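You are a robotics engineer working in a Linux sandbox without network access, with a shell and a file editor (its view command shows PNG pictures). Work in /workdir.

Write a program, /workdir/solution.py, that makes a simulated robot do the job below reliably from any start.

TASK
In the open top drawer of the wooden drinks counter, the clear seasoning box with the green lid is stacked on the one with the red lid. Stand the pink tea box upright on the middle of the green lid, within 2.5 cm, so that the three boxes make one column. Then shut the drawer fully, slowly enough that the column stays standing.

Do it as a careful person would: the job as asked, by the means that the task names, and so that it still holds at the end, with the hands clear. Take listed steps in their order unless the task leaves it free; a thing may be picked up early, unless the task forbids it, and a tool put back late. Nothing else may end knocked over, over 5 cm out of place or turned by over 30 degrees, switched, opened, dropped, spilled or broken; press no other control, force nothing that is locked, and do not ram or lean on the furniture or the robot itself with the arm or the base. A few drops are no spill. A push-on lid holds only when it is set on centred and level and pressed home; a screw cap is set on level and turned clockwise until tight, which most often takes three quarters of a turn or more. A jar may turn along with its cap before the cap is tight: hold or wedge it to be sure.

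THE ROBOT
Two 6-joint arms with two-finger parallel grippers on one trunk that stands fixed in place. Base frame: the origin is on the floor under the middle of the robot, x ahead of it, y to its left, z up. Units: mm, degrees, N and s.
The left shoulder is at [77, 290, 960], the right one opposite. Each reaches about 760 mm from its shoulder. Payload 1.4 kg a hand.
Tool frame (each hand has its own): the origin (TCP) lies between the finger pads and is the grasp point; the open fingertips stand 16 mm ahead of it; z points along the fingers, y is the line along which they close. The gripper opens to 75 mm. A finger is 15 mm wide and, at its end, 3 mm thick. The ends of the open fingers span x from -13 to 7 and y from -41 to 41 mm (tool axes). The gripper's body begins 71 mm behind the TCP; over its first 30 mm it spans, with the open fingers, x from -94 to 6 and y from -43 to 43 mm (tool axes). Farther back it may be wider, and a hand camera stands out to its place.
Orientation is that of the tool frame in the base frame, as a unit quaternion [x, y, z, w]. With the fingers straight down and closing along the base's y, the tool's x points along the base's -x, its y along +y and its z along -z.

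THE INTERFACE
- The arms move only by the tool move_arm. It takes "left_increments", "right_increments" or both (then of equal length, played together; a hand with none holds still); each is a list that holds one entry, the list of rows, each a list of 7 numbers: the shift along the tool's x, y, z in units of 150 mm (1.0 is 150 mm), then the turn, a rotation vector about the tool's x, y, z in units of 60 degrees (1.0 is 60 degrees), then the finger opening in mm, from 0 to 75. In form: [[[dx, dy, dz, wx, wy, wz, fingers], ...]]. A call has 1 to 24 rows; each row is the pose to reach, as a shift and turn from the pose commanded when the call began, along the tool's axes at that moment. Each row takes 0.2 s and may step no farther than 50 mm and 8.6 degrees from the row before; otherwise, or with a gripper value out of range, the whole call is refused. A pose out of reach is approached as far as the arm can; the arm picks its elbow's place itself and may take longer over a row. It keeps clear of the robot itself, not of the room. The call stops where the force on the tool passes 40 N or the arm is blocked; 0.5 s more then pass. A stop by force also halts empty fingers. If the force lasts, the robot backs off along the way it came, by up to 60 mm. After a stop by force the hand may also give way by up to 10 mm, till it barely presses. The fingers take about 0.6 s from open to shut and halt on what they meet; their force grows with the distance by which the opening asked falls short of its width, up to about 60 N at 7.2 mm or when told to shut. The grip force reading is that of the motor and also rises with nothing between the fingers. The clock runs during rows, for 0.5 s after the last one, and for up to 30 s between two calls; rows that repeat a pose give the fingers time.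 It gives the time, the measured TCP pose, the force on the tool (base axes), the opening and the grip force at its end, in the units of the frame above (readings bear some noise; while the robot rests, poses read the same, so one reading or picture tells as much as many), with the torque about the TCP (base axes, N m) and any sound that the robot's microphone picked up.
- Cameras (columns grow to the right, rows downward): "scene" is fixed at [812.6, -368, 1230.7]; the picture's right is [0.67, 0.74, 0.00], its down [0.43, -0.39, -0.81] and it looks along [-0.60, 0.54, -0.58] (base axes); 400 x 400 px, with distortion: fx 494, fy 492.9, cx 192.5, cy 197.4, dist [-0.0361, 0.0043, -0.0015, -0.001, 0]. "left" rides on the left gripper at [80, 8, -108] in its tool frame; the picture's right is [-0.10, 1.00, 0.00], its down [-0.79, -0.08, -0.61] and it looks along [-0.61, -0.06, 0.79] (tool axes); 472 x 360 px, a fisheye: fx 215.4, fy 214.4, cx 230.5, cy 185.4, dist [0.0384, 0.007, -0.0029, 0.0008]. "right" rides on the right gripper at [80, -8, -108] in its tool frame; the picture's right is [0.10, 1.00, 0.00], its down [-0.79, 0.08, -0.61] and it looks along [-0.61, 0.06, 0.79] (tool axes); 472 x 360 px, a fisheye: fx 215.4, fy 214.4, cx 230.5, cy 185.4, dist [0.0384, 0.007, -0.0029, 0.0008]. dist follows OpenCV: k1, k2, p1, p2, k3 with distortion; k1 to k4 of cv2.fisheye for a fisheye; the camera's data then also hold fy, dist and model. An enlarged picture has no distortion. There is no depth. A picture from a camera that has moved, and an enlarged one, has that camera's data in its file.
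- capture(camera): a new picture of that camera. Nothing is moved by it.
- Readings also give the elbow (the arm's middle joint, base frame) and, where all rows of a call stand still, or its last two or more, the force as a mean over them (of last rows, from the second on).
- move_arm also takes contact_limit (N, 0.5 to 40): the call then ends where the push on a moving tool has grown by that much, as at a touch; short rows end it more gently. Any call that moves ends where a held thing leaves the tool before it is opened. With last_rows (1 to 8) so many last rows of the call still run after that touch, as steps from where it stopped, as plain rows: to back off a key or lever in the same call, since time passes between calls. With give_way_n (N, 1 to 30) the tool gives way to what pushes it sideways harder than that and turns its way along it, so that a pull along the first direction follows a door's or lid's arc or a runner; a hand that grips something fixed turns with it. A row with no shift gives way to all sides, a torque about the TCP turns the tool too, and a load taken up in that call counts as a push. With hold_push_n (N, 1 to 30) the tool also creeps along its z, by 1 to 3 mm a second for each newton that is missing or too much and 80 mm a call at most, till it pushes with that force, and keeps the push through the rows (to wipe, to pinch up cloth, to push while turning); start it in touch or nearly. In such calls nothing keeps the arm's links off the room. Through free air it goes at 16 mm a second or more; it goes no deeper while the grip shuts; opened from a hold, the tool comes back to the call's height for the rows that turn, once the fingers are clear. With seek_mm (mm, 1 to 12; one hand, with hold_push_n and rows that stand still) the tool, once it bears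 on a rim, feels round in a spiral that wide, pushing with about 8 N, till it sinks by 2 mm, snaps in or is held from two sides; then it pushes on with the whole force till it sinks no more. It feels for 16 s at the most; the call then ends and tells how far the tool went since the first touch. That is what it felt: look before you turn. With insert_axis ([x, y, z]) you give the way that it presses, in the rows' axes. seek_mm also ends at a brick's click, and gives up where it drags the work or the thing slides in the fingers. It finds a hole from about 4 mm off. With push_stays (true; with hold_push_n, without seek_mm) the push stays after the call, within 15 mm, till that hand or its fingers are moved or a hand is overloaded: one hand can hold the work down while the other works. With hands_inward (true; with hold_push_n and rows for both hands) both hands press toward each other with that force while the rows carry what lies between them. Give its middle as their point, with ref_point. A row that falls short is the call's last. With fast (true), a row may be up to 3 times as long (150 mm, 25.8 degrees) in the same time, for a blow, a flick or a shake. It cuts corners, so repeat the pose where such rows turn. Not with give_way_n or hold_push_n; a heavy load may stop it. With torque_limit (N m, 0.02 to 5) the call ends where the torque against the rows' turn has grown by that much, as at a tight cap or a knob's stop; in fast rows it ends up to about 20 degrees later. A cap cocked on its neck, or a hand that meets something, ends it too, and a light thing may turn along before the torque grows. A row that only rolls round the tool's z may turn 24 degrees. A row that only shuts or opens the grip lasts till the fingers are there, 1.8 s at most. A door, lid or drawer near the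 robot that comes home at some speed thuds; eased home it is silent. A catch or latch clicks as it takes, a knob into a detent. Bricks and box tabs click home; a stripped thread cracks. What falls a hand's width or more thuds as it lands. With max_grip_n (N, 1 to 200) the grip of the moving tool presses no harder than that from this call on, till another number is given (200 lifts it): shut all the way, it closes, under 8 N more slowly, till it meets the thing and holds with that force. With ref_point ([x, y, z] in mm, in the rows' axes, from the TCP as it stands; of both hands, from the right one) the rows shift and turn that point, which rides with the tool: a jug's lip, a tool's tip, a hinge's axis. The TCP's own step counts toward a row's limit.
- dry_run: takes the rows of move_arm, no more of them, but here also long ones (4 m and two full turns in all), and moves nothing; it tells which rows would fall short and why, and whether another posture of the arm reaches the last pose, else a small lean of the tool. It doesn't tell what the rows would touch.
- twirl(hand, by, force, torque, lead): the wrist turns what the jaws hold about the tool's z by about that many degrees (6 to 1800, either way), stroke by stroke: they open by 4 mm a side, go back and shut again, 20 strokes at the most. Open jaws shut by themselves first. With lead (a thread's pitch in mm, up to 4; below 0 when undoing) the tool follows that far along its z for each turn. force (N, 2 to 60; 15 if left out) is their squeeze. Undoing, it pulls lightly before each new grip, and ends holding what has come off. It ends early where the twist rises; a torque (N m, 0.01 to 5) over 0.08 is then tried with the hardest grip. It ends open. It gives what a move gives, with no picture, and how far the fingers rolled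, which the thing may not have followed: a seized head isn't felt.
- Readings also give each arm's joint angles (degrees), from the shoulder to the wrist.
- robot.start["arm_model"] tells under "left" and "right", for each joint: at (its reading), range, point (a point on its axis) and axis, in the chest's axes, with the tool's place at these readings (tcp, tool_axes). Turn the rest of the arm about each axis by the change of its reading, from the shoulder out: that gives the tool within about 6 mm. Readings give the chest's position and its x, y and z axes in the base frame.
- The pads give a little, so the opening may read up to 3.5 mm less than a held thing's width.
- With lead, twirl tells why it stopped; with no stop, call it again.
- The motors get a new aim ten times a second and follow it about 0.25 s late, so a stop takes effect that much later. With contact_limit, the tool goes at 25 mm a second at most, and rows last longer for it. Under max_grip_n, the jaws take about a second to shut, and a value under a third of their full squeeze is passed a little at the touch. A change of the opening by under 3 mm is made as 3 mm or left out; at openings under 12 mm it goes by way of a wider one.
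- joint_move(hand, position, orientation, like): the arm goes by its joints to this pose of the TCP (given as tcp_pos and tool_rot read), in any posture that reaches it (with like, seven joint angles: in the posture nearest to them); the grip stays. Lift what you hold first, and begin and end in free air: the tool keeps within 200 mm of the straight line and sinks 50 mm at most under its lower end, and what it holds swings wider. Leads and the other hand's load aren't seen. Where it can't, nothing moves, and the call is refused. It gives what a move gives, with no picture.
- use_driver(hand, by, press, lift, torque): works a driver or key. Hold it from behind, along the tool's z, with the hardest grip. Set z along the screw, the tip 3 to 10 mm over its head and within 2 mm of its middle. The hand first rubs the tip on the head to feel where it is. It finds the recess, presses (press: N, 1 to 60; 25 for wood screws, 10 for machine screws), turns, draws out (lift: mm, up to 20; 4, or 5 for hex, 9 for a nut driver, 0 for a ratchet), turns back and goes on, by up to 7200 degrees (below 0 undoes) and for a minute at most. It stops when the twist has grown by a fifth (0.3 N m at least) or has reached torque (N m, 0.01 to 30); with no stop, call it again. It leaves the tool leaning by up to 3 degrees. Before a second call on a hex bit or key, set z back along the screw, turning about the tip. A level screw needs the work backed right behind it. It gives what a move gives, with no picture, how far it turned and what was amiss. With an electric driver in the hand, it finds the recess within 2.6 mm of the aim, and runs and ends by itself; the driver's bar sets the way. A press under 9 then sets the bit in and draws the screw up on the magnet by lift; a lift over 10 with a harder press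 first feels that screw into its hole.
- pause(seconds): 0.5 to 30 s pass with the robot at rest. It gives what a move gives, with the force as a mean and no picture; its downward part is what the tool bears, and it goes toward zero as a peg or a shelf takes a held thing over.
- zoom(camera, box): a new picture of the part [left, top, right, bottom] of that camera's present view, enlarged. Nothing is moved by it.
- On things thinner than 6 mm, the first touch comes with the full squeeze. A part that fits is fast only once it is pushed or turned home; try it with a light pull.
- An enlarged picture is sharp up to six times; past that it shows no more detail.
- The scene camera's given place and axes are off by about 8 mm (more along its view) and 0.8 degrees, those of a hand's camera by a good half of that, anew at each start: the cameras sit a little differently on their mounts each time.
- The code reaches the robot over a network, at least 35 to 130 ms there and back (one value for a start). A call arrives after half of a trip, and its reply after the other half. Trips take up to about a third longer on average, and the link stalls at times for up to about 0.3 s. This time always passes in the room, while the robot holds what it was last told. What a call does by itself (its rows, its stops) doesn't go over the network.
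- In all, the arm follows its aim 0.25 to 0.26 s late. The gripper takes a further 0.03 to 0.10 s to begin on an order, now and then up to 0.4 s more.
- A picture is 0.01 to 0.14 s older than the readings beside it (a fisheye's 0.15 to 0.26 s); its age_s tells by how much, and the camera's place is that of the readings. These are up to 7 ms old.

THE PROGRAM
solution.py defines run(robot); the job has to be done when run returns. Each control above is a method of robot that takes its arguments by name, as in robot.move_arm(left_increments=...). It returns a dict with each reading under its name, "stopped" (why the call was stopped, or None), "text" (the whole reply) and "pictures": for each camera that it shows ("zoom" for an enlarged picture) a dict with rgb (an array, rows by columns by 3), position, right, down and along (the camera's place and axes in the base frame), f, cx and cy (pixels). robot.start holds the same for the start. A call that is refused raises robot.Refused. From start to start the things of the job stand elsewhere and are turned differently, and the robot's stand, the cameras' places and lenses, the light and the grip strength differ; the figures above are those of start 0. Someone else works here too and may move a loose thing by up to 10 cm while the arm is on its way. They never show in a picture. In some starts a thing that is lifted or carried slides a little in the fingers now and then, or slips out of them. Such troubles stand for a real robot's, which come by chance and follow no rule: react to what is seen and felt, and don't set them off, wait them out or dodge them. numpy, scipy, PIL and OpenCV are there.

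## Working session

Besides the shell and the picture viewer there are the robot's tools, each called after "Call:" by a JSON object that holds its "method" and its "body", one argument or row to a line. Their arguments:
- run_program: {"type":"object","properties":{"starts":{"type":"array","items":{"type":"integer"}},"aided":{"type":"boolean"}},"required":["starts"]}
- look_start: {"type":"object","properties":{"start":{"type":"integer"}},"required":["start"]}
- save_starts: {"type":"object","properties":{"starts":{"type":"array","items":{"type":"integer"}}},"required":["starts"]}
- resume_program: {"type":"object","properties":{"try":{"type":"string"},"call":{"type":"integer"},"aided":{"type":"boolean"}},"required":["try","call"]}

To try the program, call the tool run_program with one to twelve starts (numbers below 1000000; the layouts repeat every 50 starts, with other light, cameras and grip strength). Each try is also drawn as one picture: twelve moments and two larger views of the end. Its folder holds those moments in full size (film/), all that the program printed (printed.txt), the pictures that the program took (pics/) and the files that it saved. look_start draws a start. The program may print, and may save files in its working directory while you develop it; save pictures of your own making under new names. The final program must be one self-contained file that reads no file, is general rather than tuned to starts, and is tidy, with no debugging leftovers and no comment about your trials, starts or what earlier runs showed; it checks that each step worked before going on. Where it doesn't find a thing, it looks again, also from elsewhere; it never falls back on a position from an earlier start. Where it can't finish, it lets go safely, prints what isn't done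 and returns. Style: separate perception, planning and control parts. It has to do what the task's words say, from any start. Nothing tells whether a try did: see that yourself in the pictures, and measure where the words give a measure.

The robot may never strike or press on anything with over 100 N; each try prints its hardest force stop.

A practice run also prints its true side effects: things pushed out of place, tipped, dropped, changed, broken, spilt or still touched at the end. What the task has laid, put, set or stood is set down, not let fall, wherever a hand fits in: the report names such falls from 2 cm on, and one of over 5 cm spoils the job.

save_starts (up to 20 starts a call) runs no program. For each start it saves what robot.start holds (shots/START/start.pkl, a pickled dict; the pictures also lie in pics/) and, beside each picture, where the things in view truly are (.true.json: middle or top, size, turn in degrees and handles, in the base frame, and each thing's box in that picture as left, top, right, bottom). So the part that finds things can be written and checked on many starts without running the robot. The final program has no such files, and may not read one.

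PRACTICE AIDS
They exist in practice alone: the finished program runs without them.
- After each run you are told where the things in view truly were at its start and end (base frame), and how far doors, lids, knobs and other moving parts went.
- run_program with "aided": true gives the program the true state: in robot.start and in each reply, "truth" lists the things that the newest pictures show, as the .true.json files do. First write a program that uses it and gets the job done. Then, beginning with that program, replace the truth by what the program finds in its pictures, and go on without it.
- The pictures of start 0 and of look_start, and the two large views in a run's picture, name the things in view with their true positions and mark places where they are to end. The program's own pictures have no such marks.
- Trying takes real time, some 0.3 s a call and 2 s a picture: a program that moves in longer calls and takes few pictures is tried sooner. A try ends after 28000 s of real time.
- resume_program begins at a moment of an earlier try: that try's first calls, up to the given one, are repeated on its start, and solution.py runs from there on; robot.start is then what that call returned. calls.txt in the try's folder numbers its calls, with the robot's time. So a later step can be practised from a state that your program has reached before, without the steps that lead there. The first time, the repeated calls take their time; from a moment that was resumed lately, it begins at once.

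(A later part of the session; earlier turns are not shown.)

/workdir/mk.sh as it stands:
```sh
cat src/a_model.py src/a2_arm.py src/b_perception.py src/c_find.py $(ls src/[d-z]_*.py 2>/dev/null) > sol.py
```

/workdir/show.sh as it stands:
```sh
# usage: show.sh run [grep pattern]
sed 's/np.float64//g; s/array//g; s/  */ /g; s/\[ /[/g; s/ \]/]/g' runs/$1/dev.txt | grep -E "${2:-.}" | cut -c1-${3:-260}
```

Call:
{"method": "run_program", "body": {
  "starts": [25,17,29],
  "aided": true
}}

```text
start 25: the program ran to its end; ended at 188 s after 90 calls; force stops 0; side effects: none; picture: runs/022_start25/film.png
truly, at the start (base frame, mm): lotus tea box middle [525.0, 123.0, 611.0], turned -180.0 degrees; lid of the sugar box middle [474.0, -70.0, 714.0], turned to -0.0 degrees (shut 0.0, open 110.0); top drawer of the drinks counter middle [532.0, 5.0, 647.0], slid to 300.0 (shut 0.0, open 391.0); sugar box middle [470.0, -70.0, 678.0], turned 90.0 degrees; lid of the salt box middle [474.0, -70.0, 642.0], turned to -0.0 degrees (shut 0.0, open 110.0); takeaway cup middle [720.0, -200.0, 890.0], turned 90.0 degrees; salt box middle [470.0, -70.0, 606.0], turned 90.0 degrees; dessert bowl middle [720.0, -74.0, 866.0], turned 90.0 degrees; takeaway cup middle [720.0, -295.0, 890.0], turned 90.0 degrees; takeaway cup middle [720.0, -390.0, 890.0], turned 90.0 degrees; dessert bowl middle [720.0, 61.0, 866.0], turned 90.0 degrees; dessert spoon middle [625.0, -61.0, 575.0], turned 90.0 degrees
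truly, at the end (base frame, mm): lotus tea box middle [772.0, -72.0, 755.0], turned 180.0 degrees; lid of the sugar box middle [776.0, -70.0, 714.0], turned to -0.0 degrees (shut 0.0, open 110.0); top drawer of the drinks counter middle [832.0, 5.0, 647.0], slid to -0.0 (shut 0.0, open 391.0); block of tofu middle [130.0, -700.0, 840.0]; plate of tofu middle [130.0, -700.0, 831.0], turned 90.0 degrees
truly, parts that move: lid of the sugar box turns from 0 (shut) to 110 (open) degrees: -0 at the start, -0 to -0 on the way, -0 at the end; top drawer of the drinks counter slides from 0 (shut) to 391 (open) mm: 300 at the start, -0 to 300 on the way, -0 at the end; lid of the salt box turns from 0 (shut) to 110 (open) degrees: -0 at the start, -0 to -0 on the way, -0 at the end; second door of the drinks counter turns from 0 (shut) to 110 (open) degrees: 0 at the start, 0 to 0 on the way, 0 at the end; second drawer of the drinks counter slides from 0 (shut) to 391 (open) mm: 0 at the start, 0 to 0 on the way, 0 at the end

start 17: the program ran to its end; ended at 193 s after 93 calls; force stops 0; side effects: none; picture: runs/022_start17/film.png
truly, at the start (base frame, mm): lotus tea box middle [595.0, 81.0, 611.0], turned -180.0 degrees; lid of the sugar box middle [524.0, -120.0, 714.0], turned to -0.0 degrees (shut 0.0, open 110.0); top drawer of the drinks counter middle [582.0, -45.0, 647.0], slid to 300.0 (shut 0.0, open 391.0); sugar box middle [520.0, -120.0, 678.0], turned 90.0 degrees; lid of the salt box middle [524.0, -120.0, 642.0], turned to -0.0 degrees (shut 0.0, open 110.0); salt box middle [520.0, -120.0, 606.0], turned 90.0 degrees; takeaway cup middle [770.0, -250.0, 890.0], turned 90.0 degrees
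truly, at the end (base frame, mm): lotus tea box middle [823.0, -123.0, 755.0], turned -180.0 degrees; lid of the sugar box middle [827.0, -120.0, 714.0], turned to -0.0 degrees (shut 0.0, open 110.0); top drawer of the drinks counter middle [882.0, -45.0, 647.0], slid to -0.0 (shut 0.0, open 391.0)
truly, parts that move: lid of the sugar box turns from 0 (shut) to 110 (open) degrees: -0 at the start, -0 to -0 on the way, -0 at the end; top drawer of the drinks counter slides from 0 (shut) to 391 (open) mm: 300 at the start, -0 to 300 on the way, -0 at the end; lid of the salt box turns from 0 (shut) to 110 (open) degrees: -0 at the start, -0 to -0 on the way, -0 at the end; second door of the drinks counter turns from 0 (shut) to 110 (open) degrees: 0 at the start, 0 to 0 on the way, 0 at the end

start 29: the program ran to its end; ended at 120 s after 51 calls; force stops 0; side effects: none; picture: runs/022_start29/film.png
truly, at the start (base frame, mm): lotus tea box middle [457.0, 92.0, 611.0], turned -135.0 degrees; lid of the sugar box middle [526.0, -68.0, 714.0], turned to -0.0 degrees (shut 0.0, open 110.0); top drawer of the drinks counter middle [514.0, 26.0, 647.0], slid to 300.0 (shut 0.0, open 391.0); dessert bowl middle [554.0, 201.0, 866.0], turned 135.0 degrees; bowl of soybeans middle [460.0, 361.0, 868.0], turned 135.0 degrees; juice jug middle [326.0, 454.0, 898.0], turned -135.0 degrees; dessert bowl middle [650.0, 105.0, 866.0], turned 135.0 degrees; sugar box middle [523.0, -71.0, 678.0], turned 135.0 degrees; lid of the salt box middle [526.0, -68.0, 642.0], turned to -0.0 degrees (shut 0.0, open 110.0)
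truly, at the end (base frame, mm): lotus tea box middle [744.0, 148.0, 755.0], turned -134.0 degrees; lid of the sugar box middle [739.0, 144.0, 714.0], turned to -0.0 degrees (shut 0.0, open 110.0); top drawer of the drinks counter middle [726.0, 238.0, 647.0], slid to -0.0 (shut 0.0, open 391.0); juice jug middle [326.0, 454.0, 898.0], turned -135.0 degrees; bowl of soybeans middle [460.0, 361.0, 868.0], turned 135.0 degrees; dessert bowl middle [554.0, 201.0, 866.0], turned 135.0 degrees
truly, parts that move: lid of the sugar box turns from 0 (shut) to 110 (open) degrees: -0 at the start, -0 to -0 on the way, -0 at the end; top drawer of the drinks counter slides from 0 (shut) to 391 (open) mm: 300 at the start, -0 to 300 on the way, -0 at the end; lid of the salt box turns from 0 (shut) to 110 (open) degrees: -0 at the start, -0 to -0 on the way, -0 at the end; motor switch of the cane press turns from -12 (shut) to 12 (open) degrees: -12 at the start, -12 to -12 on the way, -12 at the end; front roller of the cane press turns from 0 (shut) to 360 (open) degrees: -0 at the start, -0 to -0 on the way, -0 at the end
```

```bash
cd /workdir; for r in 25 17 29; do sh show.sh 022_start$r . 400 | grep -E "^push|thud" | awk '{ if ($1=="push") printf "%s(%s) ", $2, $4; else printf "THUD "}' | tr -d '[' | awk '{for(i=1;i<=NF;i++) if(i<8||i>NF-6) printf "%s ",$i; print ""}'; done; sh mk.sh; cp sol.py solution.py; awk 'length>120' solution.py; grep -nE "truth|open\(|pickle|imwrite" solution.py; python -c "import solution"; cp solution.py final_v1.py
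```

```text
2.8(-7.3) 36.8(-9.5) 72.3(-6.1) 110.9(-9.) 152.1(-9.2) 196.7(-8.1) 242.9(-9.6) 292.9(-9.5) 295.1(-10.2) 296.9(-10.1) 297.8(-14.6) 298.0(-17.5) 298.0(-18.3) 
6.0(-9.8) 41.3(-9.5) 77.5(-10.6) 116.2(-10.4) 157.8(-10.3) 202.4(-11.6) 245.8(-12.3) 296.1(-13.9) 297.4(-14.2) 299.6(-12.9) 301.7(-13.9) 302.0(-21.1) 302.2(-22.5) 
7.9(-11.7) 49.0(-11.9) 91.1(-11.3) 132.6(-11.6) 176.6(-12.2) 219.1(-12.3) 262.1(-14.2) 270.0(-12.6) 272.9(-12.6) 274.0(-12.2) 275.7(-14.9) 275.8(-23.3) 275.8(-23.1) 
```

Call:
{"method": "run_program", "body": {
  "starts": [30,31,32,33,34]
}}

```text
start 30: the program ran to its end; ended at 139 s after 59 calls; force stops 0; side effects: none; picture: runs/023_start30/film.png
truly, at the start (base frame, mm): lotus tea box middle [424.0, 165.0, 611.0], turned -135.0 degrees; lid of the sugar box middle [491.0, 39.0, 714.0], turned to -0.0 degrees (shut 0.0, open 110.0); top drawer of the drinks counter middle [479.0, 132.0, 647.0], slid to 300.0 (shut 0.0, open 391.0); dessert bowl middle [500.0, 288.0, 866.0], turned 135.0 degrees; dessert bowl middle [595.0, 192.0, 866.0], turned 135.0 degrees; bowl of soybeans middle [424.0, 467.0, 868.0], turned 135.0 degrees; sugar box middle [488.0, 35.0, 678.0], turned 135.0 degrees; lid of the salt box middle [491.0, 39.0, 642.0], turned to -0.0 degrees (shut 0.0, open 110.0); juice jug middle [291.0, 560.0, 898.0], turned -135.0 degrees; salt box middle [488.0, 35.0, 606.0], turned 135.0 degrees; dessert spoon middle [537.0, 269.0, 575.0], turned 135.0 degrees; dessert spoon middle [591.0, 151.0, 575.0], turned 135.0 degrees; dessert spoon middle [570.0, 307.0, 575.0], turned 135.0 degrees
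truly, at the end (base frame, mm): lotus tea box middle [493.0, 39.0, 755.0], turned -112.0 degrees; lid of the sugar box middle [491.0, 39.0, 714.0], turned to -0.0 degrees (shut 0.0, open 110.0); top drawer of the drinks counter middle [479.0, 132.0, 647.0], slid to 300.0 (shut 0.0, open 391.0); bowl of soybeans middle [424.0, 467.0, 868.0], turned 135.0 degrees; juice jug middle [291.0, 560.0, 898.0], turned -135.0 degrees; dessert bowl middle [500.0, 288.0, 866.0], turned 135.0 degrees; dessert bowl middle [595.0, 192.0, 866.0], turned 135.0 degrees
truly, parts that move: lid of the sugar box turns from 0 (shut) to 110 (open) degrees: -0 at the start, -0 to -0 on the way, -0 at the end; top drawer of the drinks counter slides from 0 (shut) to 391 (open) mm: 300 at the start, 300 to 300 on the way, 300 at the end; lid of the salt box turns from 0 (shut) to 110 (open) degrees: -0 at the start, -0 to -0 on the way, -0 at the end; second door of the drinks counter turns from 0 (shut) to 110 (open) degrees: 0 at the start, 0 to 0 on the way, 0 at the end; second drawer of the drinks counter slides from 0 (shut) to 391 (open) mm: 0 at the start, 0 to 0 on the way, 0 at the end; motor switch of the cane press turns from -12 (shut) to 12 (open) degrees: -12 at the start, -12 to -12 on the way, -12 at the end
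Trying again: the tea box has been moved.
Trying again: a pose was out of reach.
Trying again: a pose was out of reach.
Trying again: a pose was out of reach.
Not done: shutting the drawer (the drawer could not be pushed home).

start 31: the program ran to its end; ended at 175 s after 86 calls; force stops 0; side effects: none; picture: runs/023_start31/film.png
truly, at the start (base frame, mm): lotus tea box middle [421.0, 97.0, 611.0], turned -135.0 degrees; lid of the sugar box middle [526.0, -68.0, 714.0], turned to -0.0 degrees (shut 0.0, open 110.0); top drawer of the drinks counter middle [514.0, 26.0, 647.0], slid to 300.0 (shut 0.0, open 391.0); dessert bowl middle [552.0, 198.0, 866.0], turned 135.0 degrees; bowl of soybeans middle [460.0, 361.0, 868.0], turned 135.0 degrees; juice jug middle [326.0, 454.0, 898.0], turned -135.0 degrees; dessert bowl middle [647.0, 103.0, 866.0], turned 135.0 degrees; sugar box middle [523.0, -71.0, 678.0], turned 135.0 degrees; lid of the salt box middle [526.0, -68.0, 642.0], turned to -0.0 degrees (shut 0.0, open 110.0); dessert spoon middle [572.0, 163.0, 575.0], turned 135.0 degrees; salt box middle [523.0, -71.0, 606.0], turned 135.0 degrees; dessert spoon middle [605.0, 201.0, 575.0], turned 135.0 degrees
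truly, at the end (base frame, mm): lotus tea box middle [745.0, 145.0, 755.0], turned -135.0 degrees; lid of the sugar box middle [739.0, 145.0, 714.0], turned to -0.0 degrees (shut 0.0, open 110.0); top drawer of the drinks counter middle [726.0, 238.0, 647.0], slid to -0.0 (shut 0.0, open 391.0); juice jug middle [326.0, 454.0, 898.0], turned -135.0 degrees; bowl of soybeans middle [460.0, 361.0, 868.0], turned 135.0 degrees; dessert bowl middle [552.0, 198.0, 866.0], turned 135.0 degrees
truly, parts that move: lid of the sugar box turns from 0 (shut) to 110 (open) degrees: -0 at the start, -0 to -0 on the way, -0 at the end; top drawer of the drinks counter slides from 0 (shut) to 391 (open) mm: 300 at the start, -0 to 300 on the way, -0 at the end; lid of the salt box turns from 0 (shut) to 110 (open) degrees: -0 at the start, -0 to -0 on the way, -0 at the end; front roller of the cane press turns from 0 (shut) to 360 (open) degrees: -0 at the start, -0 to -0 on the way, -0 at the end; motor switch of the cane press turns from -12 (shut) to 12 (open) degrees: -12 at the start, -12 to -12 on the way, -12 at the end; second drawer of the drinks counter slides from 0 (shut) to 391 (open) mm: 0 at the start, 0 to 0 on the way, 0 at the end

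start 32: the program ran to its end; ended at 217 s after 111 calls; force stops 1, the hardest at 40 N; side effects: none; picture: runs/023_start32/film.png
truly, at the start (base frame, mm): lotus tea box middle [405.0, 177.0, 611.0], turned -135.0 degrees; lid of the sugar box middle [526.0, 3.0, 714.0], turned to -0.0 degrees (shut 0.0, open 110.0); top drawer of the drinks counter middle [514.0, 97.0, 647.0], slid to 300.0 (shut 0.0, open 391.0); bowl of soybeans middle [460.0, 431.0, 868.0], turned 135.0 degrees; juice jug middle [326.0, 524.0, 898.0], turned -135.0 degrees; sugar box middle [523.0, 0.0, 678.0], turned 135.0 degrees; lid of the salt box middle [526.0, 3.0, 642.0], turned to -0.0 degrees (shut 0.0, open 110.0); salt box middle [523.0, 0.0, 606.0], turned 135.0 degrees; dessert bowl middle [696.0, 414.0, 866.0], turned 135.0 degrees; dessert spoon middle [572.0, 234.0, 575.0], turned 135.0 degrees; motor switch of the cane press middle [261.0, 645.0, 1090.0], turned to -12.0 degrees (shut -12.0, open 12.0); dessert spoon middle [605.0, 272.0, 575.0], turned 135.0 degrees
truly, at the end (base frame, mm): lotus tea box middle [742.0, 214.0, 755.0], turned -151.0 degrees; lid of the sugar box middle [738.0, 216.0, 714.0], turned to -0.0 degrees (shut 0.0, open 110.0); top drawer of the drinks counter middle [726.0, 309.0, 647.0], slid to -0.0 (shut 0.0, open 391.0); juice jug middle [326.0, 524.0, 898.0], turned -135.0 degrees; bowl of soybeans middle [460.0, 431.0, 868.0], turned 135.0 degrees; motor switch of the cane press middle [261.0, 645.0, 1090.0], turned to -12.0 degrees (shut -12.0, open 12.0)
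truly, parts that move: lid of the sugar box turns from 0 (shut) to 110 (open) degrees: -0 at the start, -0 to -0 on the way, -0 at the end; top drawer of the drinks counter slides from 0 (shut) to 391 (open) mm: 300 at the start, -0 to 300 on the way, -0 at the end; lid of the salt box turns from 0 (shut) to 110 (open) degrees: -0 at the start, -0 to -0 on the way, -0 at the end; motor switch of the cane press turns from -12 (shut) to 12 (open) degrees: -12 at the start, -12 to -12 on the way, -12 at the end; second door of the drinks counter turns from 0 (shut) to 110 (open) degrees: 0 at the start, 0 to 0 on the way, 0 at the end; second drawer of the drinks counter slides from 0 (shut) to 391 (open) mm: 0 at the start, 0 to 0 on the way, 0 at the end
Trying again: stopped in row 5 (left hand): the held thing left the tool; the commanded pose is now the measured one.

start 33: the program ran to its end; ended at 187 s after 92 calls; force stops 0; side effects: none; picture: runs/023_start33/film.png
truly, at the start (base frame, mm): lotus tea box middle [484.0, 78.0, 611.0], turned -135.0 degrees; lid of the sugar box middle [597.0, -68.0, 714.0], turned to -0.0 degrees (shut 0.0, open 110.0); top drawer of the drinks counter middle [585.0, 26.0, 647.0], slid to 300.0 (shut 0.0, open 391.0); bowl of soybeans middle [530.0, 361.0, 868.0], turned 135.0 degrees; juice jug middle [397.0, 454.0, 898.0], turned -135.0 degrees; dessert bowl middle [682.0, 194.0, 866.0], turned 135.0 degrees; dessert bowl middle [778.0, 99.0, 866.0], turned 135.0 degrees; sugar box middle [594.0, -71.0, 678.0], turned 135.0 degrees
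truly, at the end (base frame, mm): lotus tea box middle [812.0, 142.0, 755.0], turned -136.0 degrees; lid of the sugar box middle [810.0, 145.0, 714.0], turned to -0.0 degrees (shut 0.0, open 110.0); top drawer of the drinks counter middle [797.0, 238.0, 647.0], slid to -0.0 (shut 0.0, open 391.0); juice jug middle [397.0, 454.0, 898.0], turned -135.0 degrees; bowl of soybeans middle [530.0, 361.0, 868.0], turned 135.0 degrees
truly, parts that move: lid of the sugar box turns from 0 (shut) to 110 (open) degrees: -0 at the start, -0 to -0 on the way, -0 at the end; top drawer of the drinks counter slides from 0 (shut) to 391 (open) mm: 300 at the start, -0 to 300 on the way, -0 at the end; lid of the salt box turns from 0 (shut) to 110 (open) degrees: -0 at the start, -0 to -0 on the way, -0 at the end; motor switch of the cane press turns from -12 (shut) to 12 (open) degrees: -12 at the start, -12 to -12 on the way, -12 at the end; front roller of the cane press turns from 0 (shut) to 360 (open) degrees: -0 at the start, -0 to -0 on the way, -0 at the end; second drawer of the drinks counter slides from 0 (shut) to 391 (open) mm: 0 at the start, 0 to 0 on the way, 0 at the end
Trying again: the tea box has been moved.

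start 34: the program ran to its end; ended at 174 s after 86 calls; force stops 0; side effects: none; picture: runs/023_start34/film.png
truly, at the start (base frame, mm): lotus tea box middle [469.0, -12.0, 611.0], turned -135.0 degrees; lid of the sugar box middle [526.0, -68.0, 714.0], turned to -0.0 degrees (shut 0.0, open 110.0); top drawer of the drinks counter middle [514.0, 26.0, 647.0], slid to 300.0 (shut 0.0, open 391.0); bowl of soybeans middle [460.0, 361.0, 868.0], turned 135.0 degrees; sugar box middle [523.0, -71.0, 678.0], turned 135.0 degrees; lid of the salt box middle [526.0, -68.0, 642.0], turned to -0.0 degrees (shut 0.0, open 110.0); juice jug middle [326.0, 454.0, 898.0], turned -135.0 degrees; dessert bowl middle [604.0, 250.0, 866.0], turned 135.0 degrees; salt box middle [523.0, -71.0, 606.0], turned 135.0 degrees; dessert bowl middle [699.0, 155.0, 866.0], turned 135.0 degrees
truly, at the end (base frame, mm): lotus tea box middle [740.0, 143.0, 755.0], turned -135.0 degrees; lid of the sugar box middle [739.0, 145.0, 714.0], turned to -0.0 degrees (shut 0.0, open 110.0); top drawer of the drinks counter middle [726.0, 238.0, 647.0], slid to -0.0 (shut 0.0, open 391.0); juice jug middle [326.0, 454.0, 898.0], turned -135.0 degrees; bowl of soybeans middle [460.0, 361.0, 868.0], turned 135.0 degrees; dessert bowl middle [604.0, 250.0, 866.0], turned 135.0 degrees
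truly, parts that move: lid of the sugar box turns from 0 (shut) to 110 (open) degrees: -0 at the start, -0 to -0 on the way, -0 at the end; top drawer of the drinks counter slides from 0 (shut) to 391 (open) mm: 300 at the start, -0 to 300 on the way, -0 at the end; lid of the salt box turns from 0 (shut) to 110 (open) degrees: -0 at the start, -0 to -0 on the way, -0 at the end; second door of the drinks counter turns from 0 (shut) to 110 (open) degrees: 0 at the start, 0 to 0 on the way, 0 at the end; motor switch of the cane press turns from -12 (shut) to 12 (open) degrees: -12 at the start, -12 to -12 on the way, -12 at the end; front roller of the cane press turns from 0 (shut) to 360 (open) degrees: -0 at the start, -0 to -0 on the way, -0 at the end
```

```bash
cd /workdir; ls; wc -l src/*; cat runs/023_start30/calls.txt | tail -40; cat runs/023_start30/printed.txt
```

```text
b1.py
b2.py
cal.py
cam.py
cov.py
cov2.py
cov3.py
cov4.py
cov_out.txt
d1.py
d2.py
d3.py
d4.py
d5.py
d6.pkl
d6.py
d7.py
d8.py
dbg.py
dev.sh
dev2.py
dev3.py
dev4.py
devhooks.py
devlib.py
exp1.py
exp2.py
f1.py
final_v1.py
hm.py
kin.py
lag.py
m.png
mk.sh
mont.py
ov.py
p1.py
p2.py
p3.py
pics
q1.py
q2.py
q3.py
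q4.py
q5.py
q6.py
q7.py
q8.py
q9.py
runs
shots
show.sh
sol.py
sol_old.py
solution.py
src
st.py
start0
sum.sh
t1.py
t2.py
t3.py
t5.py
t6.py
t7.py
t8.py
truth.py
v
   80 src/a2_arm.py
  171 src/a_model.py
  274 src/b_perception.py
  266 src/c_find.py
  358 src/d_plan.py
  126 src/e_control.py
  345 src/f_job.py
 1620 total
20 52.8 s move_arm
21 53.0 s capture
22 54.3 s move_arm
23 55.7 s move_arm
24 57.3 s move_arm
25 60.6 s move_arm
26 60.8 s capture
27 65.1 s move_arm
28 65.2 s capture
29 66.7 s move_arm
30 66.8 s capture
31 68.1 s move_arm
32 69.1 s move_arm
33 71.2 s move_arm
34 74.0 s move_arm
35 76.1 s move_arm
36 76.2 s capture
37 79.6 s move_arm
38 79.7 s capture
39 82.6 s move_arm
40 82.7 s capture
41 85.1 s move_arm
42 86.3 s move_arm
43 87.5 s move_arm
44 88.8 s move_arm
45 90.6 s move_arm
46 92.8 s move_arm
47 95.1 s move_arm
48 95.2 s capture
49 103.5 s move_arm
50 108.2 s move_arm
51 108.3 s capture
52 114.9 s move_arm
53 121.0 s move_arm
54 126.4 s move_arm
55 127.3 s move_arm
56 132.6 s move_arm
57 133.5 s move_arm
58 135.7 s move_arm
59 139.0 s move_arm
Trying again: the tea box has been moved.
Trying again: a pose was out of reach.
Trying again: a pose was out of reach.
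Trying again: a pose was out of reach.
Not done: shutting the drawer (the drawer could not be pushed home).
```

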